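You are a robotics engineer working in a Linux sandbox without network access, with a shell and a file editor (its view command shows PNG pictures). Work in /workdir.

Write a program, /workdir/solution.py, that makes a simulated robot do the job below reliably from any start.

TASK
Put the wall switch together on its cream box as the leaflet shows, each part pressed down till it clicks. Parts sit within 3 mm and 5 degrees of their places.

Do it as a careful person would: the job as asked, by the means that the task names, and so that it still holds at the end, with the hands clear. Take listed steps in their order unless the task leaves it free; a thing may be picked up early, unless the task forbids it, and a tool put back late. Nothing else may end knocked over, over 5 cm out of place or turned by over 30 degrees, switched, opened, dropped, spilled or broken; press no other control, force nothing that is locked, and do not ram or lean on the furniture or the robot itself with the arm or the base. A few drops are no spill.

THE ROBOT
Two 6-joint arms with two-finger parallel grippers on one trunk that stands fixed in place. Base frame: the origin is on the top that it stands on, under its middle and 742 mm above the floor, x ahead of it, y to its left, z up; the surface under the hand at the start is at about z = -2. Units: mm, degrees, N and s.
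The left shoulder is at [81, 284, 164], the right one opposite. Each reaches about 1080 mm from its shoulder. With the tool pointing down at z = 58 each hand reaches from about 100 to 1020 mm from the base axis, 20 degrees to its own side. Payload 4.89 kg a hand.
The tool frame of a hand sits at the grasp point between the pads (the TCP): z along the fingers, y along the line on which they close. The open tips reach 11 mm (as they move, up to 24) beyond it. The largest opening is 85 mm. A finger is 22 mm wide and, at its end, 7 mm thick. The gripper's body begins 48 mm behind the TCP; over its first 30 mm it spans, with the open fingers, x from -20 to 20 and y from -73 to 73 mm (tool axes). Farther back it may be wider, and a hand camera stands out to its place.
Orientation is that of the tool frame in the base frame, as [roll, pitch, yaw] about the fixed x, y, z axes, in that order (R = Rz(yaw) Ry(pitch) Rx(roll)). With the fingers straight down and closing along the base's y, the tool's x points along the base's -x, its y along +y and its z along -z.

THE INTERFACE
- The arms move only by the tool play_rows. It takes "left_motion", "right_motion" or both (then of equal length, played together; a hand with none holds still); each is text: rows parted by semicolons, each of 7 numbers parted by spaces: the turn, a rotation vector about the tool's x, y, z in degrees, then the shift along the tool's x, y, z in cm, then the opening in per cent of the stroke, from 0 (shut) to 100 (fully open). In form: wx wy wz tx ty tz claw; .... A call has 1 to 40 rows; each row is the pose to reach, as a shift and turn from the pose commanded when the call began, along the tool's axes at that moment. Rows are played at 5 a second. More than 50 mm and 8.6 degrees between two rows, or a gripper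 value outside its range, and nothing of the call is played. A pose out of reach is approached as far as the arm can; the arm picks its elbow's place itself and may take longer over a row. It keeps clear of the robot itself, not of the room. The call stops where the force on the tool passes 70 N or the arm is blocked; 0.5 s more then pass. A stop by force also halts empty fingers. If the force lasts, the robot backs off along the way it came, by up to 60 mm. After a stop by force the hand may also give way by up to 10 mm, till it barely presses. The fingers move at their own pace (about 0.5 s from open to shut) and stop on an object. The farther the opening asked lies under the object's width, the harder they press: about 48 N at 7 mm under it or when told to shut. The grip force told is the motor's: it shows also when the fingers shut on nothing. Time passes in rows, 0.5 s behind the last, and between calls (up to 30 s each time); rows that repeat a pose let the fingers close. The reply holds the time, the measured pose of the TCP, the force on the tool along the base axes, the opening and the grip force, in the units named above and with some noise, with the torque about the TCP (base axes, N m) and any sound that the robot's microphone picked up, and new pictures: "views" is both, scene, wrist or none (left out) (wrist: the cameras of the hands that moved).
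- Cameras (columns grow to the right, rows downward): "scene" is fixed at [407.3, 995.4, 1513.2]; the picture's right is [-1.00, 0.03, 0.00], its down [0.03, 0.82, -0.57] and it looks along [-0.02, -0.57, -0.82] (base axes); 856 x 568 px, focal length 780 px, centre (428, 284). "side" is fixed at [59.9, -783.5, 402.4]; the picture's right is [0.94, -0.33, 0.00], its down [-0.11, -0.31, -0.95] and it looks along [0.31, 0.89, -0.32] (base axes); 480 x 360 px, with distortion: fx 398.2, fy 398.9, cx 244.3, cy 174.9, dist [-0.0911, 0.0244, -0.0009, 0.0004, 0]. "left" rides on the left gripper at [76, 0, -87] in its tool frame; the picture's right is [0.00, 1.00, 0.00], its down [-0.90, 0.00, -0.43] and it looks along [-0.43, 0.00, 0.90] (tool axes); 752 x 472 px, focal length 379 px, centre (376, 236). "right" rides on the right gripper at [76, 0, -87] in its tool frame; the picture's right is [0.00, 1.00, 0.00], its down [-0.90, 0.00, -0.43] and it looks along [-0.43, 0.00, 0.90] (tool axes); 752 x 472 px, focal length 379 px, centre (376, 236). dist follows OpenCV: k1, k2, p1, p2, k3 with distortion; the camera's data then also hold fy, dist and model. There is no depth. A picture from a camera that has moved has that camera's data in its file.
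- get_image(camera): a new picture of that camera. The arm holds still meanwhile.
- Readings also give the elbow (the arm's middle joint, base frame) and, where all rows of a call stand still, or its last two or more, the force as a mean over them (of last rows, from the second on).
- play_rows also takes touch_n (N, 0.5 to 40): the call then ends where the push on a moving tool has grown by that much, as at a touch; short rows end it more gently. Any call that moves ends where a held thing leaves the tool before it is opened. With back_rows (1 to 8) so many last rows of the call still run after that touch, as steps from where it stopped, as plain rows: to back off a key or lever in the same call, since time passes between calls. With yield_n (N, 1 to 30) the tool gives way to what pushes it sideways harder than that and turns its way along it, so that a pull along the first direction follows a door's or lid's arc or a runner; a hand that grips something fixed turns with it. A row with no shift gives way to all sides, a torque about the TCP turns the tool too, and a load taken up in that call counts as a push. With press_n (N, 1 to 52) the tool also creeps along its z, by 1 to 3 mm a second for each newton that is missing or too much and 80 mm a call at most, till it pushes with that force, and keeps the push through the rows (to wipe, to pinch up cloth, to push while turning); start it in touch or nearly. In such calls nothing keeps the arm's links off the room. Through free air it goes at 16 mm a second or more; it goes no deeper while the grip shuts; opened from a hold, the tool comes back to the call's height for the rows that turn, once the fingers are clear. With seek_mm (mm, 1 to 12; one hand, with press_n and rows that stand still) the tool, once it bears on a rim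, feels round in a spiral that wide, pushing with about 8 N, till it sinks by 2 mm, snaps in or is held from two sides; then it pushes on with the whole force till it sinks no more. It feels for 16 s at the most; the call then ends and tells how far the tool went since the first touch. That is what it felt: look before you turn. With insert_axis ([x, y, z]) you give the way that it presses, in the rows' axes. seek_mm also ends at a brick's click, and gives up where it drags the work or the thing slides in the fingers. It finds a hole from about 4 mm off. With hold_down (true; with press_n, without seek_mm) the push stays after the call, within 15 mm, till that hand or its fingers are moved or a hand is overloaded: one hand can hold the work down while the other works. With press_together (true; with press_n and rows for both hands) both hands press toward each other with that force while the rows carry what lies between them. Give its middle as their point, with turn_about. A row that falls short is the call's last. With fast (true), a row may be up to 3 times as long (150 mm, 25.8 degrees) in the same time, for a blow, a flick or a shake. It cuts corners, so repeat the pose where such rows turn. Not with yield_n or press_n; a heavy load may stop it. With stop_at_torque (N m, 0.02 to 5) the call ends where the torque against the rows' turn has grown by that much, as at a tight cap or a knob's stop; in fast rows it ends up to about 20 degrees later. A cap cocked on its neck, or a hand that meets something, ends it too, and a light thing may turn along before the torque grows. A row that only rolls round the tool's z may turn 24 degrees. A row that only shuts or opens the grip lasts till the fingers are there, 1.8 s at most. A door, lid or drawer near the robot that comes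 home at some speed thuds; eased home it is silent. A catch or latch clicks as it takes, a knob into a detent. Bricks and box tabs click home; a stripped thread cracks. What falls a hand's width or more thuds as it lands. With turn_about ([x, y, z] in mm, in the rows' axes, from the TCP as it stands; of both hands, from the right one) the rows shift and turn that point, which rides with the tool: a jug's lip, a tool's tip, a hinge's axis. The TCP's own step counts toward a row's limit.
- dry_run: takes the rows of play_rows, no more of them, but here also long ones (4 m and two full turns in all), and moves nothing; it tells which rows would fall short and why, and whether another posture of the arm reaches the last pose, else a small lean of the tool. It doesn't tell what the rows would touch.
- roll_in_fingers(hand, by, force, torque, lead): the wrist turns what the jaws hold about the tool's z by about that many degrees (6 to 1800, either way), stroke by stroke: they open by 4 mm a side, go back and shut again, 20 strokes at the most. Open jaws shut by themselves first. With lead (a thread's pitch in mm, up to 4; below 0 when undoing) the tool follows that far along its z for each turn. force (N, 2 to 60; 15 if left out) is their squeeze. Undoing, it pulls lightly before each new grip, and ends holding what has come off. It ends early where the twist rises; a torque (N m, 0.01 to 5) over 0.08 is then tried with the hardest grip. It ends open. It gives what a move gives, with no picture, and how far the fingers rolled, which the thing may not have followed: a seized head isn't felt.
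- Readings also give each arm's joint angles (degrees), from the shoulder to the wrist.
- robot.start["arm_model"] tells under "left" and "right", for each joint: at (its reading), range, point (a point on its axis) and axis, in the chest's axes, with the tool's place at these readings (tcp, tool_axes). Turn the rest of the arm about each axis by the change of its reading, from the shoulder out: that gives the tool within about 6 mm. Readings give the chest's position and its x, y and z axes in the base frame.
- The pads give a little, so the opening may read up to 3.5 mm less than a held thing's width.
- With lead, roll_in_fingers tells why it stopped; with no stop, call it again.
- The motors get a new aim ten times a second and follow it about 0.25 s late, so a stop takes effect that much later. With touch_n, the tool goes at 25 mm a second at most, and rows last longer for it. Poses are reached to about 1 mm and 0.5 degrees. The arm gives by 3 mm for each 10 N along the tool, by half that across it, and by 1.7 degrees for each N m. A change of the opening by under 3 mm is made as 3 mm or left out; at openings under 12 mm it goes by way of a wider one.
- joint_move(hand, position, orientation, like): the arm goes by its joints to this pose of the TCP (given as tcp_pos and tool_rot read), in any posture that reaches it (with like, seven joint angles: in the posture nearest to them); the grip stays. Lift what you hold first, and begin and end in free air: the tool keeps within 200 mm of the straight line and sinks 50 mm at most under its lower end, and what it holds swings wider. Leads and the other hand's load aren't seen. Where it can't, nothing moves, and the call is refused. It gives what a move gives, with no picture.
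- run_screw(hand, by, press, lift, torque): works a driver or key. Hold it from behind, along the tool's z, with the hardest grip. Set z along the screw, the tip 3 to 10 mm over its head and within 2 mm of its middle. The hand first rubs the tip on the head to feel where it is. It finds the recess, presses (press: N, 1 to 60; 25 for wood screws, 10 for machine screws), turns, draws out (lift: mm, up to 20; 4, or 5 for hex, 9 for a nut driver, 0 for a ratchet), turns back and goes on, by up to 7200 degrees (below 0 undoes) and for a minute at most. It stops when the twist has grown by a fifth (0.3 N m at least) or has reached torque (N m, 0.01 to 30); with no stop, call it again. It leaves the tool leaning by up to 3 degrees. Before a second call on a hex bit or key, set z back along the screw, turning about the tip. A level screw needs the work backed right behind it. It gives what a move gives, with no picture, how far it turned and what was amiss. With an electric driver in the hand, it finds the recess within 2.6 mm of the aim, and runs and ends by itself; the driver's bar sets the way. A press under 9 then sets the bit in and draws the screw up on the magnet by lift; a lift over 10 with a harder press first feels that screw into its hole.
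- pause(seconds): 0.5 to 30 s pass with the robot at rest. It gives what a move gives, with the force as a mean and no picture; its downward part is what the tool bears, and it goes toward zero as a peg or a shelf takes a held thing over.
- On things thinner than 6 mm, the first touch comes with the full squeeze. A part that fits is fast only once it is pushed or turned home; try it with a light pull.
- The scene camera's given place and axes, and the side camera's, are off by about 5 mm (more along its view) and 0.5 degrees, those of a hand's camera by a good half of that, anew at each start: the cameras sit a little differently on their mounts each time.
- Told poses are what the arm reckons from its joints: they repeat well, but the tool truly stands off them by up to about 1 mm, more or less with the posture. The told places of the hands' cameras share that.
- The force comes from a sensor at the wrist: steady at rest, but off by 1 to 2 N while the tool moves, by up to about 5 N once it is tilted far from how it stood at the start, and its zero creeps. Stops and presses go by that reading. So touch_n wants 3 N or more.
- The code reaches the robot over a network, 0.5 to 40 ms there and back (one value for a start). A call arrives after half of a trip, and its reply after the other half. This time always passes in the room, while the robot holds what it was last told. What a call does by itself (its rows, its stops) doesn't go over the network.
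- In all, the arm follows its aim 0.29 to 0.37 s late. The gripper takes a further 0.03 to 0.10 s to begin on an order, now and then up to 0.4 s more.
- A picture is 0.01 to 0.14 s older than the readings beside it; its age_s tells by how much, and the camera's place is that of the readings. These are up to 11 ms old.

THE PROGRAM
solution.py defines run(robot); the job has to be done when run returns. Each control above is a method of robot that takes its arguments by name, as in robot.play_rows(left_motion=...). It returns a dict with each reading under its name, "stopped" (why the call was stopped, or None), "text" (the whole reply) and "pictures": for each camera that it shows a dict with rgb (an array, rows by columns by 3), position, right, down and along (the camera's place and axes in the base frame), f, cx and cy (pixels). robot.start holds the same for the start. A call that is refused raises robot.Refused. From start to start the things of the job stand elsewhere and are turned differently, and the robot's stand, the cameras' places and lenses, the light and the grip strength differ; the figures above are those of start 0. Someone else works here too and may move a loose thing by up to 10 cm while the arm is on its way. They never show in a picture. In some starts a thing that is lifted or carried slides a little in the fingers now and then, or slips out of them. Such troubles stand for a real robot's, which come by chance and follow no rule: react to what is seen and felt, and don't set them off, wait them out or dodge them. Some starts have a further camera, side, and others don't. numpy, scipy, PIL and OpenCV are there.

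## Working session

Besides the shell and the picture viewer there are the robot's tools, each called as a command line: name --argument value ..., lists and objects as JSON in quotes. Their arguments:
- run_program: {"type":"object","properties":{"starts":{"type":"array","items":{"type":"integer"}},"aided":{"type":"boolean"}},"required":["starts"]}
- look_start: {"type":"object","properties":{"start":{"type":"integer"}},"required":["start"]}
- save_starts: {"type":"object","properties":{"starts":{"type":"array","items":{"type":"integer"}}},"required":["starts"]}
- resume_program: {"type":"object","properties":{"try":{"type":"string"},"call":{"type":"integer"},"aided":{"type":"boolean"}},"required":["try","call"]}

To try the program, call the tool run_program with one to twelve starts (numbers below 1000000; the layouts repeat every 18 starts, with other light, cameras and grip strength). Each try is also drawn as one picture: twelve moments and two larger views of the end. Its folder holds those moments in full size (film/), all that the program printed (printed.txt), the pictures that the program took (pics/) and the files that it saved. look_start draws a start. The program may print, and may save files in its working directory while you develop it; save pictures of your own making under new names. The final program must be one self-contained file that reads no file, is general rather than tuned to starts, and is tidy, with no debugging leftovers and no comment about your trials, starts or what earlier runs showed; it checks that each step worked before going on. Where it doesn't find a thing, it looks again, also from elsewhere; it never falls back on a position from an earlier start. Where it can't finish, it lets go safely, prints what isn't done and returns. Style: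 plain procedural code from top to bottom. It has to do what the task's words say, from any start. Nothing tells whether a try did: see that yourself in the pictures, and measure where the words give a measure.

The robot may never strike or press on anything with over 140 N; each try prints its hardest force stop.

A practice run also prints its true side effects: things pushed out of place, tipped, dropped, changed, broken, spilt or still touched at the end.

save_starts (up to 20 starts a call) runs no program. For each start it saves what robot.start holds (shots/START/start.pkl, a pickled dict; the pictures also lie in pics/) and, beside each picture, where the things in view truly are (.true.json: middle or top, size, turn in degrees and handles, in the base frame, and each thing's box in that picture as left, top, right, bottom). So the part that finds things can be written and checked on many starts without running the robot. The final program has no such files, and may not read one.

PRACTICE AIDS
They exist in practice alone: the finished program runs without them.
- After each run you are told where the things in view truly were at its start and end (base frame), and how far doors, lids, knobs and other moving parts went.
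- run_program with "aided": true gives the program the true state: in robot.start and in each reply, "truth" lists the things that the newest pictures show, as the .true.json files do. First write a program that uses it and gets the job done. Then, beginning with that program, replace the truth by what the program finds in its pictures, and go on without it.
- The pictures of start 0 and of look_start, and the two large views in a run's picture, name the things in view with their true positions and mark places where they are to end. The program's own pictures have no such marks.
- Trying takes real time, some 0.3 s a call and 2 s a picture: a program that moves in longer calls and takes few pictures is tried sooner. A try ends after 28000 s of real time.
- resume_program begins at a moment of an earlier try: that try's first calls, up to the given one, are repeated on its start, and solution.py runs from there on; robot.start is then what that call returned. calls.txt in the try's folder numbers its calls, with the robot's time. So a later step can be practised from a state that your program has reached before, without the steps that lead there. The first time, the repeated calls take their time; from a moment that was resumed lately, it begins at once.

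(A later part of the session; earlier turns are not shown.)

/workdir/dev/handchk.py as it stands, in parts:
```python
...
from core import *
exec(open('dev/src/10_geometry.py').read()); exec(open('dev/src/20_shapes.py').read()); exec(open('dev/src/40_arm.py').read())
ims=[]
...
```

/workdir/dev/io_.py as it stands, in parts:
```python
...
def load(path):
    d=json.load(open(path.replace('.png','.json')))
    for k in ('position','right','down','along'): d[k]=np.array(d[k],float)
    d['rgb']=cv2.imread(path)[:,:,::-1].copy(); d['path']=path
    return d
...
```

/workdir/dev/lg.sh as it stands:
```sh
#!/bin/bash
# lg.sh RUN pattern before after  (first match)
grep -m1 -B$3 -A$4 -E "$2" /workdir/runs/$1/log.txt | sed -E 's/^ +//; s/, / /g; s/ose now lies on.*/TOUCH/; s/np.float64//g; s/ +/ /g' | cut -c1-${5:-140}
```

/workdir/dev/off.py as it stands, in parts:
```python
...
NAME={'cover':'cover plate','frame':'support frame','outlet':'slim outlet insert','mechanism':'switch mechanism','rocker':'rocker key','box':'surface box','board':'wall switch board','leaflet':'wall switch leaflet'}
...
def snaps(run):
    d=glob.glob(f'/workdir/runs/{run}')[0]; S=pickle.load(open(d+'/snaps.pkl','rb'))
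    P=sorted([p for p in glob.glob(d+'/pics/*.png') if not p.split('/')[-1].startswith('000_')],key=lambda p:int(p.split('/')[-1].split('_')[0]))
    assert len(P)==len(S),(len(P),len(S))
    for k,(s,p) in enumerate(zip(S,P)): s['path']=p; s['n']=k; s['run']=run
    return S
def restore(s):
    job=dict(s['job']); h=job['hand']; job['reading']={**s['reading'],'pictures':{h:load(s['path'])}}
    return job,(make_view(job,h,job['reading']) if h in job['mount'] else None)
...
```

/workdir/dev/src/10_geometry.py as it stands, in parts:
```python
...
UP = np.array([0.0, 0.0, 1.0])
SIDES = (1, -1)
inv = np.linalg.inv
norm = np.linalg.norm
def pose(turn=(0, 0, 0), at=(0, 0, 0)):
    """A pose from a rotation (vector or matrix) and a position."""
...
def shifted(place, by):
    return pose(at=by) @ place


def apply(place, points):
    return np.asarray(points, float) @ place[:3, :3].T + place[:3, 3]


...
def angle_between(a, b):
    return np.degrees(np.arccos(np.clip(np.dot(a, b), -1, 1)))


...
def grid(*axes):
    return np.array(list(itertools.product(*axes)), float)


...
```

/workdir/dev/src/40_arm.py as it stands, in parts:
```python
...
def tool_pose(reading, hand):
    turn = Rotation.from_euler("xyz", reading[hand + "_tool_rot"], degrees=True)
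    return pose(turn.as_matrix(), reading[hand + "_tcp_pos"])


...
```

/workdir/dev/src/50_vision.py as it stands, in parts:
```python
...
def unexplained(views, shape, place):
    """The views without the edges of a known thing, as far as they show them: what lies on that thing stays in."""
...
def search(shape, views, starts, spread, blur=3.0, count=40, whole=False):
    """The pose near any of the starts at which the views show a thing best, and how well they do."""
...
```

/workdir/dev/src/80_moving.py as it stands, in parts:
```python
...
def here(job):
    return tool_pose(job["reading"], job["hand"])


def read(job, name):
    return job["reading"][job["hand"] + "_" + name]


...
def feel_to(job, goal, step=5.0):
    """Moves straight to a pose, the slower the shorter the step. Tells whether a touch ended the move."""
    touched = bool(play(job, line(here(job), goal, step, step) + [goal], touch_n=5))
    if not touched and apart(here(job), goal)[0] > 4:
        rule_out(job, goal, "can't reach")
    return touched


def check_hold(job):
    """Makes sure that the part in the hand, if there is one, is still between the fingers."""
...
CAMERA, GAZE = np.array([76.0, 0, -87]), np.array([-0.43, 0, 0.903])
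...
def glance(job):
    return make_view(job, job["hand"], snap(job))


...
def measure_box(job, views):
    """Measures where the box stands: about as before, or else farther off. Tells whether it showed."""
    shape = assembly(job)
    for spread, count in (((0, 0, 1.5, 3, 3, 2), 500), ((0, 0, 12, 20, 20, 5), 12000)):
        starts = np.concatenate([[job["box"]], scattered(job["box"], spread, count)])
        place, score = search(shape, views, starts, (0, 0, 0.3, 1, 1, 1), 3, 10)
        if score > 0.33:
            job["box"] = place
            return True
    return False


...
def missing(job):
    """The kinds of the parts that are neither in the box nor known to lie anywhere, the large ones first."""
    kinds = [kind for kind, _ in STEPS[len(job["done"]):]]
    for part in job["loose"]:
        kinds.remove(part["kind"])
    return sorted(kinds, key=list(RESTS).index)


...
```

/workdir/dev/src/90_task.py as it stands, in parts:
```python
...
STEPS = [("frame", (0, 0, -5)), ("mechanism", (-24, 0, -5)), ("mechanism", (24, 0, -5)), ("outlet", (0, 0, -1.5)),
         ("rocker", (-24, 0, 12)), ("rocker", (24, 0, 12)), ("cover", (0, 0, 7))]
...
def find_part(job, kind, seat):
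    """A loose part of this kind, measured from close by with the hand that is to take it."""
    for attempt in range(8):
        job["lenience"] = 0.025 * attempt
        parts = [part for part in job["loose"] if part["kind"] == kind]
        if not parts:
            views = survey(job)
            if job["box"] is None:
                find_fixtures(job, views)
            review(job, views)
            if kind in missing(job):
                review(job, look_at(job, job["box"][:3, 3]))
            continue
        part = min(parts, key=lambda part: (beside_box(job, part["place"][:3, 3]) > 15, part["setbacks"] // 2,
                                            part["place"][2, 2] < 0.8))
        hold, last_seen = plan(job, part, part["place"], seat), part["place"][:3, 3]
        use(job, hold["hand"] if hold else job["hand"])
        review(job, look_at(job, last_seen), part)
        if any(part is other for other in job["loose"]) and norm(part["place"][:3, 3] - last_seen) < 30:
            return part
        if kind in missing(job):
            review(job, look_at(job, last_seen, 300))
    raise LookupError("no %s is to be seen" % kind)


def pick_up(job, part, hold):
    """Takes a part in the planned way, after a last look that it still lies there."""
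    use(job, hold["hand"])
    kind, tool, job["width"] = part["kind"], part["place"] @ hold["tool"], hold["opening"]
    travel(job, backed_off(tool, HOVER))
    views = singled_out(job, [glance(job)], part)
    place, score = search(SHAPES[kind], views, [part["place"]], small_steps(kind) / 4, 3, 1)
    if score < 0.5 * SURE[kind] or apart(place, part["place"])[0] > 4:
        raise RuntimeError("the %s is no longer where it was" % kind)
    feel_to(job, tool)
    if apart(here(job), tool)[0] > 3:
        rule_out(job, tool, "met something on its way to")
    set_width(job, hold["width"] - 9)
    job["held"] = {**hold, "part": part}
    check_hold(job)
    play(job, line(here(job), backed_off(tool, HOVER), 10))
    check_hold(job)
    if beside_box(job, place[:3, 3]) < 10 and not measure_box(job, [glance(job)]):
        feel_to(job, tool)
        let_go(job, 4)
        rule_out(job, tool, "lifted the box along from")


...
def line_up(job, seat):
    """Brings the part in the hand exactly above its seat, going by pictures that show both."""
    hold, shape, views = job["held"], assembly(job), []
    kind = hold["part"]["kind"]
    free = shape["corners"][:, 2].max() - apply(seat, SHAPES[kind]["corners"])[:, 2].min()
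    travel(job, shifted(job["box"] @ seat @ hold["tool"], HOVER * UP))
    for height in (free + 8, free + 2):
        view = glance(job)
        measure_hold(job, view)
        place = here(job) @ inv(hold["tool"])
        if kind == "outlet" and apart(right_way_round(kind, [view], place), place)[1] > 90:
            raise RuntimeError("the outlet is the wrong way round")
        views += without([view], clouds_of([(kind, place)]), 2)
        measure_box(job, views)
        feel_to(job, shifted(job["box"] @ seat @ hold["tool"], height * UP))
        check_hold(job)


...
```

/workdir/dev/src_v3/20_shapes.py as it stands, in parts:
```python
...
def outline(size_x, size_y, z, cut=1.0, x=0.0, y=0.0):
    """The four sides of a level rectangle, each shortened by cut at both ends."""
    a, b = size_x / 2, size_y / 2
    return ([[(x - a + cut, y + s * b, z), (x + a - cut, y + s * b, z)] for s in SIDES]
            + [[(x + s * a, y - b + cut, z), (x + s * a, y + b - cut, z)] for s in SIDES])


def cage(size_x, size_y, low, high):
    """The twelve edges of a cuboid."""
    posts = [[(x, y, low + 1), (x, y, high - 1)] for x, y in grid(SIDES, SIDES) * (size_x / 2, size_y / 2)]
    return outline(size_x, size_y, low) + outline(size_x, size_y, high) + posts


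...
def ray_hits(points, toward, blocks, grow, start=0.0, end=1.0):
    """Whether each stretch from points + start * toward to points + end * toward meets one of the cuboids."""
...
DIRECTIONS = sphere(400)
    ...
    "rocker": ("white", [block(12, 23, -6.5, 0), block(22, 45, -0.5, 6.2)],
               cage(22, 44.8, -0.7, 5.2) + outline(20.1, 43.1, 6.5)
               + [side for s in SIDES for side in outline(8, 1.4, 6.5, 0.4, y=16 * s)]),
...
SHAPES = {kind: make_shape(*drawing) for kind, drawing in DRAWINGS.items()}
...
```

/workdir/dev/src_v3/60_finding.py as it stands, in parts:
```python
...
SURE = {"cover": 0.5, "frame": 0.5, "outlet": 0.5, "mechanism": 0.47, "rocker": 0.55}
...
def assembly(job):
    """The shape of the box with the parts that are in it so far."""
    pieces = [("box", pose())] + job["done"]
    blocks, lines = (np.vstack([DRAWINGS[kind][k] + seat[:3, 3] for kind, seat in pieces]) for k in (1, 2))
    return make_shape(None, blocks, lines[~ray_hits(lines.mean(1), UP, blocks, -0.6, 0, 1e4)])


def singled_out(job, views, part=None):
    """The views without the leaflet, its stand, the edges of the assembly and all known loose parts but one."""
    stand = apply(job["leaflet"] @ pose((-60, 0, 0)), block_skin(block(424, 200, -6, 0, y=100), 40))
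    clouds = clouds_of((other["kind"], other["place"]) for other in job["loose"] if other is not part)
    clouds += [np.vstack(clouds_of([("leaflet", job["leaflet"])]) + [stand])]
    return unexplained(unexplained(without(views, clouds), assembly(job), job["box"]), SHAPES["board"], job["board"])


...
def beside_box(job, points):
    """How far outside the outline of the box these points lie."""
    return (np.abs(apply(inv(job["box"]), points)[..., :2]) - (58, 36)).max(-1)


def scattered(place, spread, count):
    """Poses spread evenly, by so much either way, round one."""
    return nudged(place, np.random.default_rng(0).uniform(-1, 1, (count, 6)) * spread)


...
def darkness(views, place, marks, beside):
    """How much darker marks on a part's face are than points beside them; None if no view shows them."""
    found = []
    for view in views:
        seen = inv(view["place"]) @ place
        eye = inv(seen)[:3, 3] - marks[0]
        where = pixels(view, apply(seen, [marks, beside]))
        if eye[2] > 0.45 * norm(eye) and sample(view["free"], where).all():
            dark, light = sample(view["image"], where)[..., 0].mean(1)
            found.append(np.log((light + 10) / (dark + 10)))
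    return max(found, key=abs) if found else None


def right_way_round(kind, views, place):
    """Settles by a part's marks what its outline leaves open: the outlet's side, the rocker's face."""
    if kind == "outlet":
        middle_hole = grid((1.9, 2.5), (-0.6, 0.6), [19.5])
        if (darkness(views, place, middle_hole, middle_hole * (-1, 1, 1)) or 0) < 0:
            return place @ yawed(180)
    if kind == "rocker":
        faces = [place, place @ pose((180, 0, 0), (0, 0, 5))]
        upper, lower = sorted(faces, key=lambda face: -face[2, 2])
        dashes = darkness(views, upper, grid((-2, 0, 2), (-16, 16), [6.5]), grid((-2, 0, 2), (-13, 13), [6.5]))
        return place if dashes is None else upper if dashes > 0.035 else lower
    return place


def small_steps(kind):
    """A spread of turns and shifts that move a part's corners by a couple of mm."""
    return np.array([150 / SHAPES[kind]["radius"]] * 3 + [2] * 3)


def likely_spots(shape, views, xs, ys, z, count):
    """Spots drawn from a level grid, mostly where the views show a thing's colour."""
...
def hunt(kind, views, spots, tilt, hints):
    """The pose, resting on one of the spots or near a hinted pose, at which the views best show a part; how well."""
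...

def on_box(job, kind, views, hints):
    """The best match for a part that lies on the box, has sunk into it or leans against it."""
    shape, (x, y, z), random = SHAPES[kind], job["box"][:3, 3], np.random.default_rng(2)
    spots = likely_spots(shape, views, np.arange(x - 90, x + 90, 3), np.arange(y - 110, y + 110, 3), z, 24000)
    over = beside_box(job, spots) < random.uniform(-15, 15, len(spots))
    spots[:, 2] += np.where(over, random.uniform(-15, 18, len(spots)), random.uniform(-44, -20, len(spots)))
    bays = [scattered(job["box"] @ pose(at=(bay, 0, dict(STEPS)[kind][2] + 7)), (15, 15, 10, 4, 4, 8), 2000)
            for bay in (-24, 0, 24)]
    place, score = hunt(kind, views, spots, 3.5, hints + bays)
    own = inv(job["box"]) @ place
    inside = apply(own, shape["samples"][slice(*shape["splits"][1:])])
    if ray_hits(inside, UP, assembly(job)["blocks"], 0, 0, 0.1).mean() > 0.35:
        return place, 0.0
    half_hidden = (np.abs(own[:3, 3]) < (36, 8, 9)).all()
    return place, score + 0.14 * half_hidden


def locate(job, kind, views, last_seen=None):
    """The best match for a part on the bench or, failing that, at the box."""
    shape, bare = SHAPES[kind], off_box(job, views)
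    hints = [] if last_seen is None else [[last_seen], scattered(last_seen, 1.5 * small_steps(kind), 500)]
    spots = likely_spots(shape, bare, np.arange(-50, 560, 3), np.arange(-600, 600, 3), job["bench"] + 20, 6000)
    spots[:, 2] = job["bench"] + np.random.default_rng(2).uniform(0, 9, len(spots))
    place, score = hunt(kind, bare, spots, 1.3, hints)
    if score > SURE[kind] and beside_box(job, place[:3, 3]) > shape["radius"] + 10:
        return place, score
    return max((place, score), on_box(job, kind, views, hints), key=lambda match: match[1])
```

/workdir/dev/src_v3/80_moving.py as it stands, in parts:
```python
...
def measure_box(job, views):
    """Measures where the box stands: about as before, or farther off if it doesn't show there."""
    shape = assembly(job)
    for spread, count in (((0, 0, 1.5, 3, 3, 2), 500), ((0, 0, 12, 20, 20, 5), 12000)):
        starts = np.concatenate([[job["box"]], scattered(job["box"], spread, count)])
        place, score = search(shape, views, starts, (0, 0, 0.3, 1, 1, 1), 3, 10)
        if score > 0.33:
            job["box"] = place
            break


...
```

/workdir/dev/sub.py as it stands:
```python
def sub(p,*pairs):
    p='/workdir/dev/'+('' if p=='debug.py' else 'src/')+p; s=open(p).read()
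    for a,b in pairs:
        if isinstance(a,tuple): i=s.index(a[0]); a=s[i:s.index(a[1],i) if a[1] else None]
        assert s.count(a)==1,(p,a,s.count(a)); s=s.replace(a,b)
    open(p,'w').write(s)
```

View /workdir/dev/m1.png

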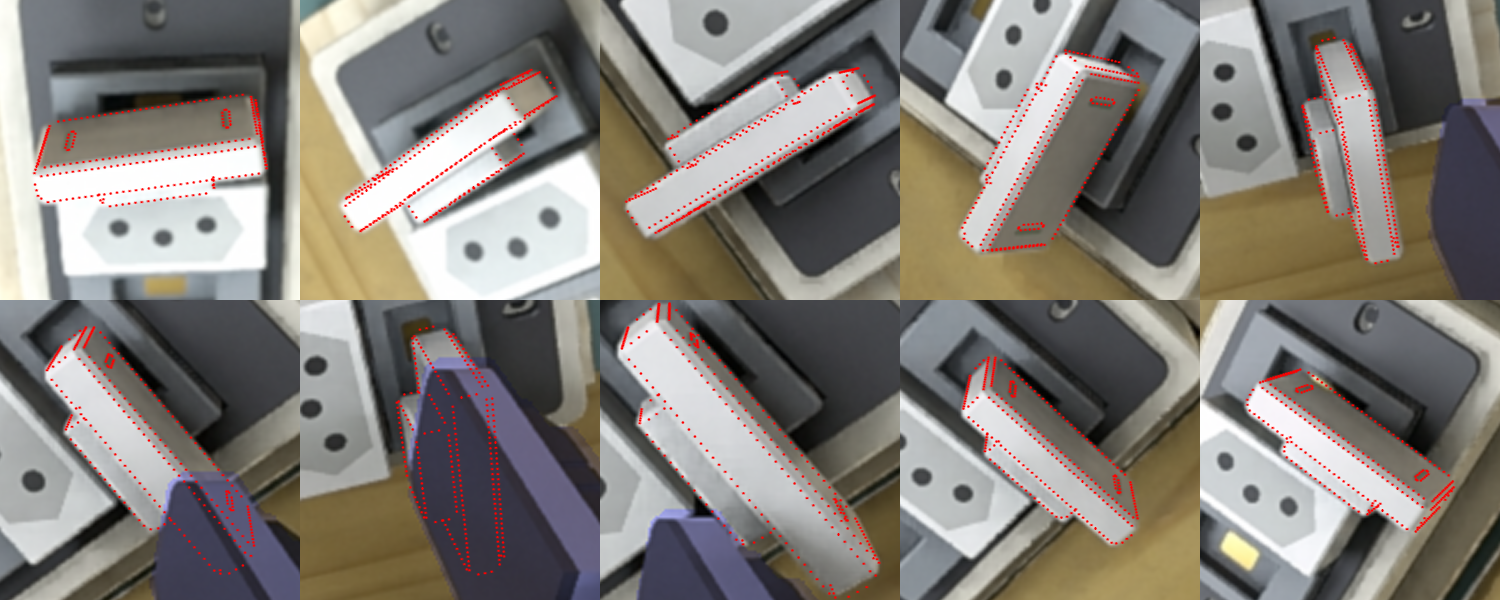

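```bash
cd /workdir && for s in 42 49 38 63; do echo == $s; awk '/^DROP/{print; n=0; on=1} on&&/^search \[.review/{l=$0} on&&/^PLAN|press_home\/travel/&&l{print "   " substr(l,19); print "   -> " substr($0,1,30); on=0; l=""}' runs/023_start$s/log.txt | paste - - - | sed 's/  */ /g'| cut -c1-190; done; dev/lg.sh 023_start42 "met something" 6 1; dev/lg.sh 023_start63 "lifted the box" 12 1
```

```text
== 42
DROP frame 15	 frame 0.65 [245.7 -30.4 36.5] y-87.9 t0.5 err [0.7 0.6 0.5] tilt 0 (3.3s)	 -> 150.3 press_home/travel r
DROP mechanism 15	 mechanism 0.56 [242.5 -22.8 54.2] y112.4 t92.0 err [0.5 0.2 0.2] tilt 91 (2.6s)	 -> PLAN mechanism [242.5 -22.8 5
DROP mechanism 6	 mechanism 0.50 [ -45.3 -246.8 14. ] y-179.2 t116.1 err [-292.3 -192.8 -28. ] tilt 15 (0.4s)	 -> PLAN mechanism [ -45.3 -246.8 
DROP outlet 0	 outlet 0.56 [244.6 -27.9 43.1] y-88.1 t13.4 err [-1.4 4.1 4.1] tilt 0 (2.1s)	 -> PLAN outlet [244.6 -27.9 43.1
DROP rocker 0	 rocker 0.69 [249.8 -7. 62.5] y91.1 t162.6 err [1.8 1. 4.5] tilt 17 (2.8s)	 -> PLAN rocker [249.8 -7. 62.5
DROP rocker -10	 rocker 0.68 [247.8 -55.2 56.4] y-88.8 t11.4 err [-0.2 -0.2 0.4] tilt 11 (2.8s)	 -> PLAN rocker [247.8 -55.2 56.4
DROP cover 0	 cover 0.57 [245.7 -30.1 54.7] y-88.8 t0.8 err [-0.3 0.9 6.7] tilt 0 (3.3s)	 -> PLAN cover [245.7 -30.1 54.7]
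== 49
DROP frame 6	 frame 0.68 [235.2 5.4 35.4] y-102.1 t0.2 err [ 0.2 -0.6 0.4] tilt 0 (3.2s)	 -> 124.4 press_home/travel r
DROP mechanism -10	 mechanism 0.34 [238.6 26.8 34.3] y-101.8 t8.3 err [-1.4 -2.2 0.3] tilt 0 (2.4s)	 -> PLAN mechanism [238.6 26.8 3
DROP mechanism 6	 mechanism 0.37 [231.2 -14.9 33.7] y-102.1 t14.5 err [ 0.2 3.1 -0.3] tilt 0 (2.7s)	 -> PLAN mechanism [231.2 -14.9 3
DROP outlet 6	 outlet 0.54 [240.7 9.5 56.4] y-103.4 t28.1 err [0.7 0.5 1.4] tilt 26 (2.4s)	 -> PLAN outlet [240.7 9.5 56.4
DROP rocker -6	 rocker 0.39 [237.9 24.8 58.8] y52.2 t88.3 err [-0.1 -1.2 -0.2] tilt 90 (2.6s)	 -> PLAN rocker [ 181.6 -155.5 1
== 38
DROP frame -6	 frame 0.70 [221.8 -83.5 33. ] y-78.4 t0.4 err [0.8 0.5 0. ] tilt 0 (3.2s)	 -> 126.0 press_home/travel r
DROP mechanism 15	 mechanism 0.48 [216.6 -61.8 37.4] y-78.5 t15.7 err [ 0.6 -1.8 -0.6] tilt 15 (2.6s)	 -> PLAN mechanism [216.6 -61.8 3
DROP mechanism 0	 mechanism 0.40 [ 225.8 -111.1 32.3] y-78.1 t8.9 err [-0.2 -3.1 0.3] tilt 0 (2.7s)	 -> PLAN mechanism [ 225.8 -111.1 
DROP outlet 15	 outlet 0.54 [222.9 -78.3 39.2] y-78.3 t18.1 err [0.9 6.7 4.2] tilt 0 (2.2s)	 -> PLAN outlet [222.9 -78.3 39.2
DROP rocker 15	 rocker 0.55 [ -44.1 -309.4 10.9] y136.8 t35.4 err [-321.1 -113.4 3.9] tilt 0 (0.3s)	 -> PLAN rocker [ -44.1 -309.4 1
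DROP rocker -10	 rocker 0.69 [ 228.5 -108.3 53.1] y-78.4 t13.3 err [ 0.5 -1.3 0.1] tilt 13 (2.9s)	 -> PLAN rocker [ 228.5 -108.3 5
DROP cover -10	 cover 0.51 [222. -84.7 43.9] y-78.2 t0.5 err [-0. 0.3 -1.1] tilt 0 (3.0s)	 -> PLAN cover [222. -84.7 43.9]
== 63
DROP frame -6	 frame 0.69 [227.4 -66. 37.8] y-83.0 t2.0 err [ 0.4 -0. 0.8] tilt 0 (3.3s)	 -> 122.7 press_home/travel r
DROP mechanism 6	 mechanism 0.63 [224.6 -37.2 51.2] y97.5 t48.7 err [-0.4 0.8 0.2] tilt 47 (2.5s)	 -> PLAN mechanism [224.6 -37.2 5
DROP mechanism 0	 mechanism 0.42 [230.2 -85.1 38.8] y-83.9 t14.1 err [-0.8 3.9 1.8] tilt 0 (2.7s)	 -> PLAN mechanism [230.2 -85.1 3
DROP outlet -10	 outlet 0.54 [226.5 -58.8 43.6] y-82.7 t19.5 err [-1.5 6.2 3.6] tilt 0 (2.6s)	 -> PLAN outlet [226.5 -58.8 43.6
DROP rocker -10	 rocker 0.67 [224.5 -41.9 58.8] y97.2 t11.8 err [-0.5 0.1 0.8] tilt 12 (2.8s)	 -> PLAN rocker [224.5 -41.9 58.8
DROP rocker 0	 rocker 0.60 [229.7 -89.4 59.5] y-83.4 t16.1 err [-0.3 -0.4 0.5] tilt 16 (2.6s)	 -> PLAN rocker [229.7 -89.4 59.5
DROP cover -10	 cover 0.58 [228. -65.9 49.9] y-82.2 t3.6 err [-1. 0.1 0.9] tilt 0 (2.9s)	 -> PLAN cover [228. -65.9 49.9]
search ['review'] frame 0.75 [269.5 323. 10.8] y60.2 t8.9 err [-0.5 0. -0.2] tilt 9 (0.8s)
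PLAN frame [269.5 323. 10.8] y60.2 t8.9 ('right' 25.4 37 9 22 '[ 0. 0. 22.4]' 'final') (0.0s)
83.5 pick_up/travel r [272.8 333.2 87.6] [172.4 -4.3 -29.3] [0.6 0.0 -0.5] 37.5 0.0 
PIC 12
search ['pick_up'] frame 0.63 [270. 323.3 11.2] y60.1 t9.9 err [0. 0.3 0.2] tilt 9 (0.1s)
87.1 pick_up/feel_to r [269.4 326.6 38.1] [172.5 -4.3 -29.4] [-1.1 0.4 1.4] 37.5 0.0 TOUCH
FAIL pick_up RuntimeError('the right hand met something on its way to [269. 326. 33.]')
90.2 get_clear/feel_to r [273.4 332.9 92.4] [172.5 -4.3 -29.4] [-0.4 0.5 -0.9] 37.5 0.0 
350.7 pick_up/travel r [234.8 -87.9 125.5] [177.0 3.8 -83.4] [-0.3 1.2 0.1] 57.2 0.1 
PIC 41
search ['pick_up'] mechanism 0.36 [229.4 -85. 41.1] y-83.2 t17.1 err [-1.6 4. 4.1] tilt 0 (0.1s)
354.9 pick_up/feel_to r [231.7 -87.7 69.8] [177.0 3.7 -83.3] [-0.5 0.2 0.6] 57.2 0.0 
356.7 pick_up/set_width r [231.8 -87.7 70.2] [177.0 3.7 -83.3] [-0.4 0.5 0.8] 45.2 43.8 
358.5 pick_up r [235.1 -87.8 124.5] [177.0 3.7 -83.3] [-0.4 0.3 -0.6] 45.2 43.6 
PIC 42
search ['pick_up'] other 0.32 [228.3 -64.7 41.5] y-83.0 t0.0 (0.2s)
search ['pick_up'] other 0.32 [228.3 -64.7 41.6] y-82.9 t0.0 (0.5s)
362.8 pick_up/feel_to r [233.1 -87.7 81.0] [177.0 3.7 -83.3] [-1.0 -0.3 1.0] 45.2 44.6 TOUCH
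364.4 let_go/set_width r [233.1 -87.7 80.9] [177.0 3.7 -83.8] [-0.7 0.5 -0.2] 53.6 0.0 
366.0 pick_up/let_go r [235.3 -88.0 136.0] [177.0 3.8 -83.8] [-0.7 0.3 -0.4] 54.0 0.0 
FAIL pick_up RuntimeError('the right hand lifted the box along from [232. -88. 70.]')
367.4 get_clear/feel_to r [236.1 -88.1 149.7] [177.0 3.8 -83.8] [-0.2 0.8 -0.8] 54.0 0.0 
```

```bash
cd /workdir && cat > /tmp/e3.py <<'E'
exec(open('/workdir/dev/sub.py').read())
sub('20_shapes.py',('''cage(22, 44.8, -0.7, 5.2) + outline(20.1, 43.1, 6.5)''','''cage(22, 44.8, -0.7, 5.2) + outline(20.1, 43.1, 6.5) + cage(12, 23, -6.5, -0.7)'''))
sub('60_finding.py',
 ('''"""The views without the leaflet, its stand, the edges of the assembly and all known loose parts but one."""''',
  '''"""The views without the floor, the leaflet, the edges of the assembly and all known loose parts but one."""'''),
 ('''    return unexplained(unexplained(''','''    clouds += [grid(np.arange(-835, -34, 40), np.arange(-1200, 1201, 40), [job["bench"]])]
    return unexplained(unexplained('''),
 ('''        dashes = darkness(views, upper, grid((-2, 0, 2), (-16, 16), [6.5]), grid((-2, 0, 2), (-13, 13), [6.5]))
        return place if dashes is None else upper if dashes > 0.035 else lower
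''','''        dashes = [value for s in SIDES
                  for value in darkness(views, upper, *(grid((-2, 0, 2), [y * s], [6.5]) for y in (16, 13)))]
        return upper if max(dashes, default=1) > 0.04 else lower
'''),
 ('''"""How much darker marks on a part's face are than points beside them; None if no view shows them."""''',
  '''"""How much darker marks on a part's face are than points beside them, in each view that shows them."""'''),
 ('''    return max(found, key=abs) if found else None''','''    return found'''),
 ('''if (darkness(views, place, middle_hole, middle_hole * (-1, 1, 1)) or 0) < 0:''','''if sum(darkness(views, place, middle_hole, middle_hole * (-1, 1, 1))) < 0:'''),
 (('def on_box(','def locate('),'''def in_seat(job, kind, views, middle):
    """The best match for a part that has sunk into a seat, where the assembly hides much of it."""
    shape, screens = SHAPES[kind], assembly(job)["blocks"] - middle - 2 * UP
    shown = np.array([~ray_hits(shape["samples"], toward, screens, 0, 0, 1e4) for toward in DIRECTIONS])
    shape = {**shape, "blocks": np.vstack([shape["blocks"], screens]), "counts": shape["counts"] * shown}
    steps, seat = small_steps(kind), job["box"] @ pose(at=middle)
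    level = search(shape, views, scattered(shifted(seat, UP), steps / 2, 300), steps / 8, 2, 5)
    askew = search(shape, views, scattered(shifted(seat, 5 * UP), 2.5 * steps, 3000), steps / 2, 3, 20)
    place, score = level if level[1] > 0.9 * askew[1] else askew
    return right_way_round(kind, views, place), score


def on_box(job, kind, views, hints):
    """The best match for a part that lies on the box or leans against it."""
    shape, (x, y, z), random = SHAPES[kind], job["box"][:3, 3], np.random.default_rng(2)
    spots = likely_spots(shape, views, np.arange(x - 90, x + 90, 3), np.arange(y - 110, y + 110, 3), z, 24000)
    over = beside_box(job, spots) < random.uniform(-15, 15, len(spots))
    spots[:, 2] += np.where(over, random.uniform(-15, 18, len(spots)), random.uniform(-44, -20, len(spots)))
    place, score = hunt(kind, views, spots, 3.5, hints)
    inside = apply(inv(job["box"]) @ place, shape["samples"][slice(*shape["splits"][1:])])
    return place, score * (ray_hits(inside, UP, assembly(job)["blocks"], 0, 0, 0.1).mean() < 0.35)


def open_seats(job, kind):
    """The middles of the seats that a part of this kind may have fallen into."""
    taken = [seat[0, 3] for other, seat in job["done"] if other in (kind, "outlet")]
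    bays = {"mechanism": (-24, 0, 24), "rocker": (-24, 24)}.get(kind, [0])
    return [(bay, 0, dict(STEPS)[kind][2]) for bay in bays if bay not in taken and kind == STEPS[len(job["done"])][0]]


'''),
 ('''    return max((place, score), on_box(job, kind, views, hints), key=lambda match: match[1])''',
  '''    matches = [in_seat(job, kind, views, middle) for middle in open_seats(job, kind)]
    return max((place, score), on_box(job, kind, views, hints), *matches, key=lambda match: match[1])'''))
E
python3 /tmp/e3.py; cat > dev/t_cases2.py <<'E'
exec(open('/workdir/dev/off.py').read())
# all look_at pairs aimed at the box; positives have the current kind loose at the box
C=[]
for d in sorted(glob.glob('runs/018_*')+glob.glob('runs/020_*')+glob.glob('runs/02[3-9]_*')):
    if not os.path.exists(d+'/snaps.pkl'): continue
    run=d.split('/')[-1]; S=snaps(run); k=0; seen=set()
    while k<len(S)-1:
        a,b=S[k],S[k+1]; j=b['job']
        if a['where'][-1:]==['look_at'] and b['where']==a['where'] and j.get('box') is not None and j['loose'] and len(j['done'])<7:
            kind=STEPS[len(j['done'])][0]; v=tool_pose(a['reading'],a['job']['hand']); q=apply(inv(v),j['box'][:3,3])-CAMERA
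            if angle_between(q/norm(q),GAZE)<25:
                T={tuple(o['centre']):o for s in (a,b) for o in s['reading']['truth'] if o['name']==NAME[kind]}
                L=[(*c,o['tilt'],o['yaw']) for c,o in T.items() if beside_box(j,np.array(c))<25 and all(kk!=kind or norm(apply(j['box'],se[:3,3])-c)>4 for kk,se in j['done'])]
                key=(kind,len(j['done']),tuple(l[:3] for l in L),round(norm(q)/150))
                if key not in seen: C.append((run,kind,k,L)); seen.add(key)
            k+=1
        k+=1
pickle.dump(C,open('dev/cases2.pkl','wb')); print(len(C),sum(bool(c[3]) for c in C))
E
cat > dev/t_seat.py <<'E'
exec(open('/workdir/dev/off.py').read())
np.set_printoptions(precision=0)
C=pickle.load(open('dev/cases2.pkl','rb')); sel=sys.argv[1].split(','); N=[]
for run,kind,k,L in C:
    if kind not in sel: continue
    S=snaps(run); J=[restore(S[n]) for n in (k,k+1)]; job=J[-1][0]; V=[v for _,v in J]
    job['loose']=[p for p in job['loose'] if beside_box(job,p['place'][:3,3])>25 or p['kind']!=kind]
    own=singled_out(job,V); t=time.process_time(); a=max([in_seat(job,kind,own,m) for m in open_seats(job,kind)],key=lambda m:m[1]); t=time.process_time()-t
    b=on_box(job,kind,own,[])
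    if not L: N.append((round(float(a[1]),2),round(float(b[1]),2))); continue
    f=lambda m:'%.2f e%.0f t%.0f'%(m[1],min(norm(m[0][:3,3]-l[:3]) for l in L),angle_between(m[0][:3,2],UP))
    w=max(a,b,key=lambda m:m[1]); ok=norm(w[0][:3,3]-L[0][:3])<4 and abs(angle_between(w[0][:3,2],UP)-L[0][3])<6 and w[1]>SURE[kind]
    print(run[1:3],run[9:],kind[:3],k,apply(inv(job['box']),L[0][:3]),'t',L[0][3],'| seat',f(a),'| box',f(b),'' if ok else 'BAD',flush=True)
print(sel,'phantoms',sorted(N)[::-1][:8],sorted(n[1] for n in N)[::-1][:5],len(N),'%.1fs'%t)
E
export OMP_NUM_THREADS=1; python3 dev/t_cases2.py; (python3 dev/t_seat.py mechanism; python3 dev/t_seat.py frame) > /tmp/a.txt 2>&1 & (python3 dev/t_seat.py outlet;python3 dev/t_seat.py rocker; python3 dev/t_seat.py cover) > /tmp/b.txt 2>&1; wait; cat /tmp/a.txt /tmp/b.txt
```

```text
146 94
18 36 mec 42 [-23.  -1.   2.] t 15 | seat 0.52 e2 t14 | box 0.42 e1 t16 
18 36 mec 44 [-23.  -1.   2.] t 15 | seat 0.54 e2 t16 | box 0.45 e2 t17 
18 36 mec 137 [-24.  -1.  -5.] t 0 | seat 0.45 e1 t2 | box 0.00 e31 t9 BAD
18 37 mec 43 [-1.  1.  1.] t 15 | seat 0.56 e1 t13 | box 0.38 e4 t10 
18 37 mec 45 [-1.  1.  1.] t 15 | seat 0.58 e1 t15 | box 0.45 e1 t15 
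18 38 mec 20 [-18.   1.  14.] t 87 | seat 0.33 e50 t27 | box 0.63 e1 t86 
18 38 mec 70 [ 5. -3. 11.] t 36 | seat 0.44 e4 t19 | box 0.53 e1 t35 
18 38 mec 74 [ 5. -3. 11.] t 36 | seat 0.51 e4 t20 | box 0.52 e1 t36 
20 29 mec 19 [-23.   0.   2.] t 15 | seat 0.51 e1 t16 | box 0.43 e3 t22 
20 36 mec 38 [17. -0. 13.] t 88 | seat 0.30 e19 t17 | box 0.56 e1 t87 
20 37 mec 20 [-1.  3. 15.] t 129 | seat 0.35 e11 t22 | box 0.56 e105 t90 BAD
20 37 mec 38 [-2.  1.  9.] t 118 | seat 0.33 e10 t19 | box 0.45 e2 t118 BAD
20 37 mec 49 [25. -0. -6.] t 0 | seat 0.52 e0 t2 | box 0.41 e11 t101 
20 38 mec 22 [ 1. -5. 19.] t 180 | seat 0.28 e16 t28 | box 0.62 e0 t179 
20 39 mec 17 [-8. 12. 14.] t 90 | seat 0.32 e16 t15 | box 0.55 e1 t92 
23 38 mec 25 [-24.  -0.   1.] t 15 | seat 0.59 e1 t15 | box 0.47 e5 t17 
23 38 mec 42 [24. -1. -6.] t 0 | seat 0.45 e1 t4 | box 0.40 e17 t83 BAD
23 42 mec 30 [-7. -4. 14.] t 91 | seat 0.41 e9 t11 | box 0.55 e1 t96 
23 42 mec 47 [23.  0.  2.] t 15 | seat 0.53 e1 t16 | box 0.42 e1 t16 
23 49 mec 31 [-24.  -0.  -5.] t 0 | seat 0.40 e1 t4 | box 0.34 e17 t115 BAD
23 49 mec 47 [24. -0. -5.] t 0 | seat 0.48 e1 t3 | box 0.34 e14 t87 
23 63 mec 25 [-27.   1.   9.] t 47 | seat 0.47 e7 t27 | box 0.62 e1 t49 
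23 63 mec 39 [24. -0. -4.] t 0 | seat 0.59 e1 t3 | box 0.34 e20 t157 
23 63 mec 43 [24.  1.  2.] t 15 | seat 0.48 e1 t14 | box 0.37 e1 t14 
['mechanism'] phantoms [(0.28, 0.49), (0.27, 0.44), (0.26, 0.53), (0.26, 0.34), (0.26, 0.0), (0.25, 0.73), (0.25, 0.0), (0.23, 0.67)] [0.73, 0.67, 0.67, 0.65, 0.61] 18 3.8s
18 29 fra 9 [-13.   3.   9.] t 0 | seat 0.67 e1 t1 | box 0.67 e1 t1 
18 36 fra 9 [-60.  39.  -4.] t 38 | seat 0.10 e69 t12 | box 0.38 e12 t38 BAD
18 36 fra 11 [-60.  39.  -4.] t 38 | seat 0.10 e73 t3 | box 0.64 e1 t38 
18 37 fra 9 [-22.   9.   8.] t 0 | seat 0.47 e24 t0 | box 0.62 e1 t0 
18 38 fra 9 [ 0. -1. -3.] t 0 | seat 0.68 e1 t1 | box 0.62 e1 t1 
18 39 fra 9 [-53.   6.   9.] t 0 | seat 0.32 e48 t8 | box 0.69 e1 t0 
18 40 fra 9 [-31.  13.   9.] t 0 | seat 0.22 e25 t6 | box 0.61 e1 t0 
20 29 fra 9 [-14.   5.   9.] t 0 | seat 0.40 e5 t1 | box 0.67 e1 t0 
20 36 fra 9 [-3. -1.  3.] t 8 | seat 0.65 e1 t9 | box 0.61 e1 t9 
20 37 fra 9 [ 1.  0. -4.] t 0 | seat 0.66 e1 t1 | box 0.68 e1 t0 
20 38 fra 9 [-13.   6.   8.] t 0 | seat 0.35 e7 t6 | box 0.59 e1 t3 
20 38 fra 11 [-14.   4.   8.] t 0 | seat 0.46 e7 t6 | box 0.65 e1 t1 
20 39 fra 9 [-1. -0. -3.] t 0 | seat 0.72 e1 t1 | box 0.68 e1 t1 
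20 40 fra 9 [-43.  17.   9.] t 4 | seat 0.21 e51 t3 | box 0.61 e1 t5 
23 38 fra 15 [ 1. -1. -4.] t 0 | seat 0.76 e1 t0 | box 0.72 e1 t1 
23 42 fra 20 [ 1. -0. -3.] t 0 | seat 0.71 e1 t1 | box 0.68 e1 t1 
23 49 fra 15 [-1. -0. -4.] t 0 | seat 0.72 e1 t2 | box 0.68 e1 t0 
23 63 fra 15 [-0. -1. -3.] t 0 | seat 0.73 e1 t1 | box 0.69 e1 t0 
['frame'] phantoms [(0.17, 0.23), (0.17, 0.22), (0.17, 0.19), (0.16, 0.18), (0.16, 0.18), (0.16, 0.17), (0.15, 0.19), (0.15, 0.18)] [0.23, 0.22, 0.21, 0.19, 0.19] 16 1.2s
18 29 out 58 [30. 11. 22.] t 90 | seat 0.30 e33 t9 | box 0.55 e1 t90 
18 29 out 60 [30. 11. 22.] t 90 | seat 0.30 e36 t12 | box 0.64 e1 t91 
18 38 out 105 [-17.   3.  30.] t 0 | seat 0.09 e35 t23 | box 0.52 e1 t0 
18 38 out 107 [-18.   4.  30.] t 0 | seat 0.31 e27 t18 | box 0.63 e1 t1 
18 38 out 117 [-18.   4.  30.] t 0 | seat 0.21 e39 t23 | box 0.66 e1 t1 
18 40 out 59 [0. 0. 6.] t 15 | seat 0.65 e1 t14 | box 0.49 e1 t14 
18 40 out 61 [0. 0. 6.] t 15 | seat 0.67 e1 t14 | box 0.50 e1 t14 
20 36 out 62 [ 0.  0. -2.] t 0 | seat 0.60 e1 t0 | box 0.40 e17 t25 
20 39 out 71 [-8.  3. 20.] t 90 | seat 0.34 e15 t13 | box 0.61 e1 t90 
23 38 out 59 [ 1. -0. -2.] t 0 | seat 0.70 e2 t2 | box 0.51 e5 t9 
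23 42 out 78 [ 1. -1. -1.] t 0 | seat 0.71 e2 t2 | box 0.56 e6 t13 
23 49 out 68 [-4.  3. 17.] t 26 | seat 0.38 e5 t17 | box 0.54 e2 t28 
23 49 out 72 [-5.  3. 17.] t 26 | seat 0.47 e13 t15 | box 0.53 e1 t27 
23 63 out 60 [ 0. -0. -1.] t 0 | seat 0.71 e1 t2 | box 0.51 e1 t2 
['outlet'] phantoms [(0.2, 0.45), (0.19, 0.32), (0.16, 0.44), (0.15, 0.43), (0.15, 0.36), (0.12, 0.48), (0.12, 0.41)] [0.48, 0.45, 0.44, 0.43, 0.41] 7 2.2s
18 29 roc 85 [-20.  -8.  18.] t 36 | seat 0.61 e1 t31 | box 0.64 e1 t36 
18 29 roc 87 [-20.  -8.  18.] t 36 | seat 0.69 e1 t36 | box 0.68 e1 t37 
18 29 roc 103 [-25.   5.  25.] t 1 | seat 0.10 e49 t175 | box 0.51 e1 t2 BAD
18 29 roc 117 [-25.   5.  25.] t 1 | seat 0.16 e47 t167 | box 0.66 e3 t1 
18 29 roc 165 [24. -1. 17.] t 14 | seat 0.65 e1 t15 | box 0.62 e1 t15 
18 38 roc 127 [-23.  -1.  18.] t 10 | seat 0.59 e1 t11 | box 0.57 e1 t11 
18 38 roc 129 [-23.  -1.  18.] t 10 | seat 0.61 e2 t14 | box 0.61 e1 t13 
18 38 roc 172 [-25.   0.  26.] t 2 | seat 0.15 e51 t165 | box 0.67 e1 t3 
20 29 roc 61 [-24.  -1.  18.] t 12 | seat 0.62 e1 t12 | box 0.63 e1 t12 
20 29 roc 71 [ 82.  12. -24.] t 147 | seat 0.20 e73 t160 | box 0.60 e5 t34 BAD
20 38 roc 87 [23. -0. 16.] t 5 | seat 0.64 e2 t7 | box 0.65 e2 t8 
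20 39 roc 101 [-5.  9. 26.] t 41 | seat 0.21 e33 t178 | box 0.62 e1 t41 
23 38 roc 70 [-24.   0.  17.] t 16 | seat 0.68 e2 t16 | box 0.66 e2 t16 
23 38 roc 89 [-24.  -0.  24.] t 2 | seat 0.24 e50 t15 | box 0.57 e2 t1 
23 38 roc 97 [23.  1. 16.] t 13 | seat 0.70 e1 t13 | box 0.70 e1 t13 
23 42 roc 93 [-23.   2.  18.] t 17 | seat 0.66 e1 t18 | box 0.64 e1 t18 
23 42 roc 110 [24.  1. 16.] t 11 | seat 0.70 e0 t12 | box 0.67 e0 t12 
23 49 roc 87 [-21.  -2.  20.] t 90 | seat 0.20 e6 t16 | box 0.00 e17 t89 BAD
23 49 roc 89 [-21.  -2.  20.] t 90 | seat 0.25 e5 t22 | box 0.40 e1 t89 BAD
23 49 roc 98 [-22.  10.  20.] t 90 | seat 0.31 e45 t160 | box 0.53 e59 t90 BAD
23 49 roc 106 [-22.  10.  20.] t 90 | seat 0.22 e45 t162 | box 0.38 e60 t79 BAD
23 63 roc 94 [-24.  -0.  17.] t 12 | seat 0.64 e1 t15 | box 0.65 e1 t12 
23 63 roc 105 [23. -1. 18.] t 16 | seat 0.63 e1 t16 | box 0.59 e1 t18 
['rocker'] phantoms [(0.3, 0.0), (0.27, 0.0), (0.26, 0.52), (0.24, 0.36), (0.23, 0.72), (0.22, 0.75), (0.22, 0.69), (0.2, 0.42)] [0.75, 0.72, 0.71, 0.69, 0.67] 11 2.7s
Traceback (most recent call last):
  File "/workdir/dev/t_seat.py", line 8, in <module>
    own=singled_out(job,V); t=time.process_time(); a=max([in_seat(job,kind,own,m) for m in open_seats(job,kind)],key=lambda m:m[1]); t=time.process_time()-t
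                                                     ~~~^^^^^^^^^^^^^^^^^^^^^^^^^^^^^^^^^^^^^^^^^^^^^^^^^^^^^^^^^^^^^^^^^^^^^^^^^^^
ValueError: max() iterable argument is empty
```

```bash
cd /workdir && cat > /tmp/e4.py <<'E'
exec(open('/workdir/dev/sub.py').read())
sub('60_finding.py',
 ('''    place, score = level if level[1] > 0.9 * askew[1] else askew
''','''    place, score = max((level[0], level[1] + 0.08), askew, key=lambda match: match[1])
'''),
 ('if other in (kind, "outlet")]','if other == kind]'))
sub('80_moving.py',
 ('''    """Measures where the box stands: about as before, or else farther off. Tells whether it showed."""''',
  '''    """Measures where the box stands: about as before, or farther off if it doesn't show there."""'''),
 ('''            return True
    return False
''','''            break


def box_follows(job, grasped_at):
    """Whether the box has come along with the hand since that stood at a pose."""
    shape, views = assembly(job), [glance(job)]
    stays, follows = (search(shape, views, scattered(place, 4, 600), np.ones(6), 3, 5)[1]
                      for place in (job["box"], here(job) @ inv(grasped_at) @ job["box"]))
    return follows > stays
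'''))
sub('90_task.py',
 ('not measure_box(job, [glance(job)]):','box_follows(job, tool):'),
 ('''    for attempt in range(8):
        job["lenience"] = 0.025 * attempt
        parts = [part for part in job["loose"] if part["kind"] == kind]
        if not parts:
''','''    for attempt in range(16):
        job["lenience"] = min(0.02 * attempt, 0.18)
        parts = [part for part in job["loose"] if part["kind"] == kind]
        if not parts or (kind in missing(job) and attempt < 10):
'''),
 ('''        feel_to(job, shifted(job["box"] @ seat @ hold["tool"], height * UP))
        check_hold(job)
''','''        goal = shifted(job["box"] @ seat @ hold["tool"], height * UP)
        feel_to(job, goal)
        check_hold(job)
        if here(job)[2, 3] > goal[2, 3] + 5:
            raise RuntimeError("something is in the way of the %s" % kind)
'''))
E
python3 /tmp/e4.py
sed -i "s/'' if ok else 'BAD'/'' if ok else 'BAD','yaw %.0f'%((yaw_of(w[0])-L[0][4]+180)%360-180) if kind=='outlet' else ''/" dev/t_seat.py
cat > /tmp/t.py <<'E'
exec(open('/workdir/dev/off.py').read())
_s=search
def search(*a):
    r=_s(*a); print('%.2f'%r[1],end=' '); return r
for run in ('023_start42','023_start49','023_start38','023_start63'):
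    S=snaps(run)
    for a,b in zip(S,S[1:]):
        if a['where'][-1:]==b['where'][-1:]==['pick_up'] and b['job']['held']:
            job,v=restore(b); glance=lambda job:v; h=job['held']
            print(run[9:],b['n'],h['part']['kind'][:3],box_follows(job,h['part']['place']@h['tool']),end=' | ')
print()
E
cat > /tmp/t2.py <<'E'
exec(open('/workdir/dev/off.py').read())
# dash darkness for true rockers in close looks
R=[]
for d in sorted(glob.glob('runs/019_*')+glob.glob('runs/020_*')+glob.glob('runs/023_*')):
    if not os.path.exists(d+'/snaps.pkl'): continue
    run=d.split('/')[-1]; S=snaps(run); n=0
    for a,b,c in zip(S,S[1:],S[2:]):
        if a['where'][-1:]==b['where'][-1:]==['look_at'] and c['where'][-1:]==['pick_up'] and len(b['job']['done']) in (4,5):
            V=[restore(s)[1] for s in (a,b)]; part=min(c['job']['loose'],key=lambda p:norm(p['place'][:2,3]-tool_pose(c['reading'],c['job']['hand'])[:2,3]))
            if part['kind']!='rocker': continue
            p=part['place']; o=min([o for o in b['reading']['truth'] if o['name']=='rocker key'],key=lambda o:norm(p[:3,3]-o['centre']))
            upper=max([p,p@pose((180,0,0),(0,0,5))],key=lambda f:f[2,2])
            D=[v for s in SIDES for v in darkness(V,upper,*(grid((-2,0,2),[y*s],[6.5]) for y in (16,13)))]
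            R.append((o['tilt'],round(float(max(D,default=9)),2)))
print('up',sorted(r[1] for r in R if r[0]<70)); print('other',[r for r in R if r[0]>=70])
E
export OMP_NUM_THREADS=1; (python3 dev/t_seat.py cover; python3 dev/t_seat.py outlet | grep -o " t [0-9]* .*" | awk '{print $2,$NF}' | tr '\n' ';' ) > /tmp/a.txt 2>&1 & (python3 /tmp/t.py; python3 /tmp/t2.py;  python3 dev/t_loc.py 023_start49:rocker:126,127 023_start49:rocker:117,118 023_start38:rocker:68,69 023_start42:mechanism:47,48 ) > /tmp/b.txt 2>&1; wait; cat /tmp/a.txt /tmp/b.txt
```

```text
20 29 cov 117 [0. 0. 9.] t 0 | seat 0.59 e1 t0 | box 0.49 e4 t3  
20 36 cov 100 [-1. -0.  7.] t 0 | seat 0.63 e2 t1 | box 0.49 e2 t1  
20 36 cov 103 [-1. -0.  7.] t 0 | seat 0.63 e2 t1 | box 0.51 e5 t4  
20 37 cov 103 [17.  0. 14.] t 11 | seat 0.42 e8 t11 | box 0.57 e1 t11  
20 38 cov 97 [-1. -1.  8.] t 0 | seat 0.64 e1 t0 | box 0.49 e7 t5  
20 38 cov 102 [-1.  0.  8.] t 0 | seat 0.58 e0 t1 | box 0.46 e7 t12  
20 38 cov 105 [-1.  0.  8.] t 0 | seat 0.66 e1 t2 | box 0.50 e1 t0  
20 39 cov 114 [ 27.  55. -14.] t 44 | seat 0.36 e66 t0 | box 0.41 e9 t33 BAD 
20 40 cov 137 [ 0. -0.  8.] t 0 | seat 0.56 e2 t4 | box 0.49 e7 t2  
20 40 cov 140 [ 0. -0.  8.] t 0 | seat 0.53 e3 t1 | box 0.50 e4 t10  
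23 38 cov 108 [ 0. -0.  8.] t 0 | seat 0.55 e2 t1 | box 0.50 e4 t8  
23 38 cov 111 [ 0. -0.  8.] t 0 | seat 0.64 e1 t1 | box 0.53 e1 t1  
23 42 cov 121 [-0. -0.  8.] t 0 | seat 0.66 e0 t1 | box 0.59 e8 t1  
23 63 cov 119 [-0.  1.  8.] t 0 | seat 0.71 e1 t1 | box 0.48 e1 t0  
23 63 cov 122 [-0.  1.  8.] t 0 | seat 0.64 e0 t2 | box 0.57 e4 t5  
['cover'] phantoms [] [] 0 3.1s
90 -104;90 -88;0 -1;0 0;0 0;15 0;15 -0;0 -0;90 -179;0 0;0 -0;26 -0;26 1;0 0;0.38 0.28 42 33 mec False | 0.55 0.13 42 64 mec False | 0.41 0.20 42 81 out False | 0.60 0.22 42 96 roc False | 0.66 0.25 42 113 roc False | 0.39 0.28 49 36 mec False | 0.54 0.13 49 50 mec False | 0.32 0.22 49 71 out False | 0.31 0.29 49 75 out False | 0.56 0.23 49 79 out False | 0.52 0.19 38 28 mec False | 0.56 0.04 38 45 mec False | 0.40 0.24 38 62 out False | 0.63 0.28 38 94 roc False | 0.66 0.38 38 100 roc False | 0.36 0.30 63 28 mec False | 0.31 0.15 63 42 mec False | 0.59 0.04 63 46 mec False | 0.51 0.23 63 63 out False | 0.71 0.22 63 97 roc False | 0.64 0.33 63 108 roc False | 
up [0.26, 0.28, 0.29, 0.29, 0.29, 0.29, 0.3, 0.3, 0.31, 0.31, 0.31, 0.32, 0.32, 0.32, 0.32, 0.32, 0.32, 0.33, 0.33, 0.33, 0.33, 0.33, 0.33, 0.33, 0.33, 0.33, 0.33, 0.34, 0.34, 0.34, 0.34, 0.34, 0.35, 0.35, 0.35, 0.35, 0.35, 0.35, 0.35, 0.35, 0.36, 0.36, 0.36, 0.36, 0.36, 0.36, 0.36, 0.37, 0.37, 0.37, 0.37, 0.37, 0.38, 0.38, 0.38, 0.38, 0.38, 0.39, 0.39, 0.39, 0.39, 0.39, 0.39, 0.4, 0.42, 0.43]
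other [(147, -0.11), (90, 9.0), (100, -0.2), (90, -0.01), (157, 0.29), (90, 9.0), (90, 9.0)]
023_start49:rocker:126,127 0.71 [363.9 -18.    5.1] 16 {(241.0, 29.0, 51.0, 1), (364.0, -18.0, 4.0, 17)} 2.2s
023_start49:rocker:117,118 0.72 [364.  -18.3   5.2] 16 {(90.0, -119.0, 1.0, 0), (364.0, -18.0, 4.0, 17)} 2.1s
023_start38:rocker:68,69 0.34 [ 227.9 -108.    55.7] 178 {(217.0, -62.0, 103.0, 2), (277.0, -196.0, 7.0, 0), (218.0, -62.0, 69.0, 2)} 10.9s
023_start42:mechanism:47,48 0.53 [247.1 -53.4  41. ] 16 {(247.0, -54.0, 42.0, 15), (246.0, -7.0, 34.0, 0)} 9.6s
```

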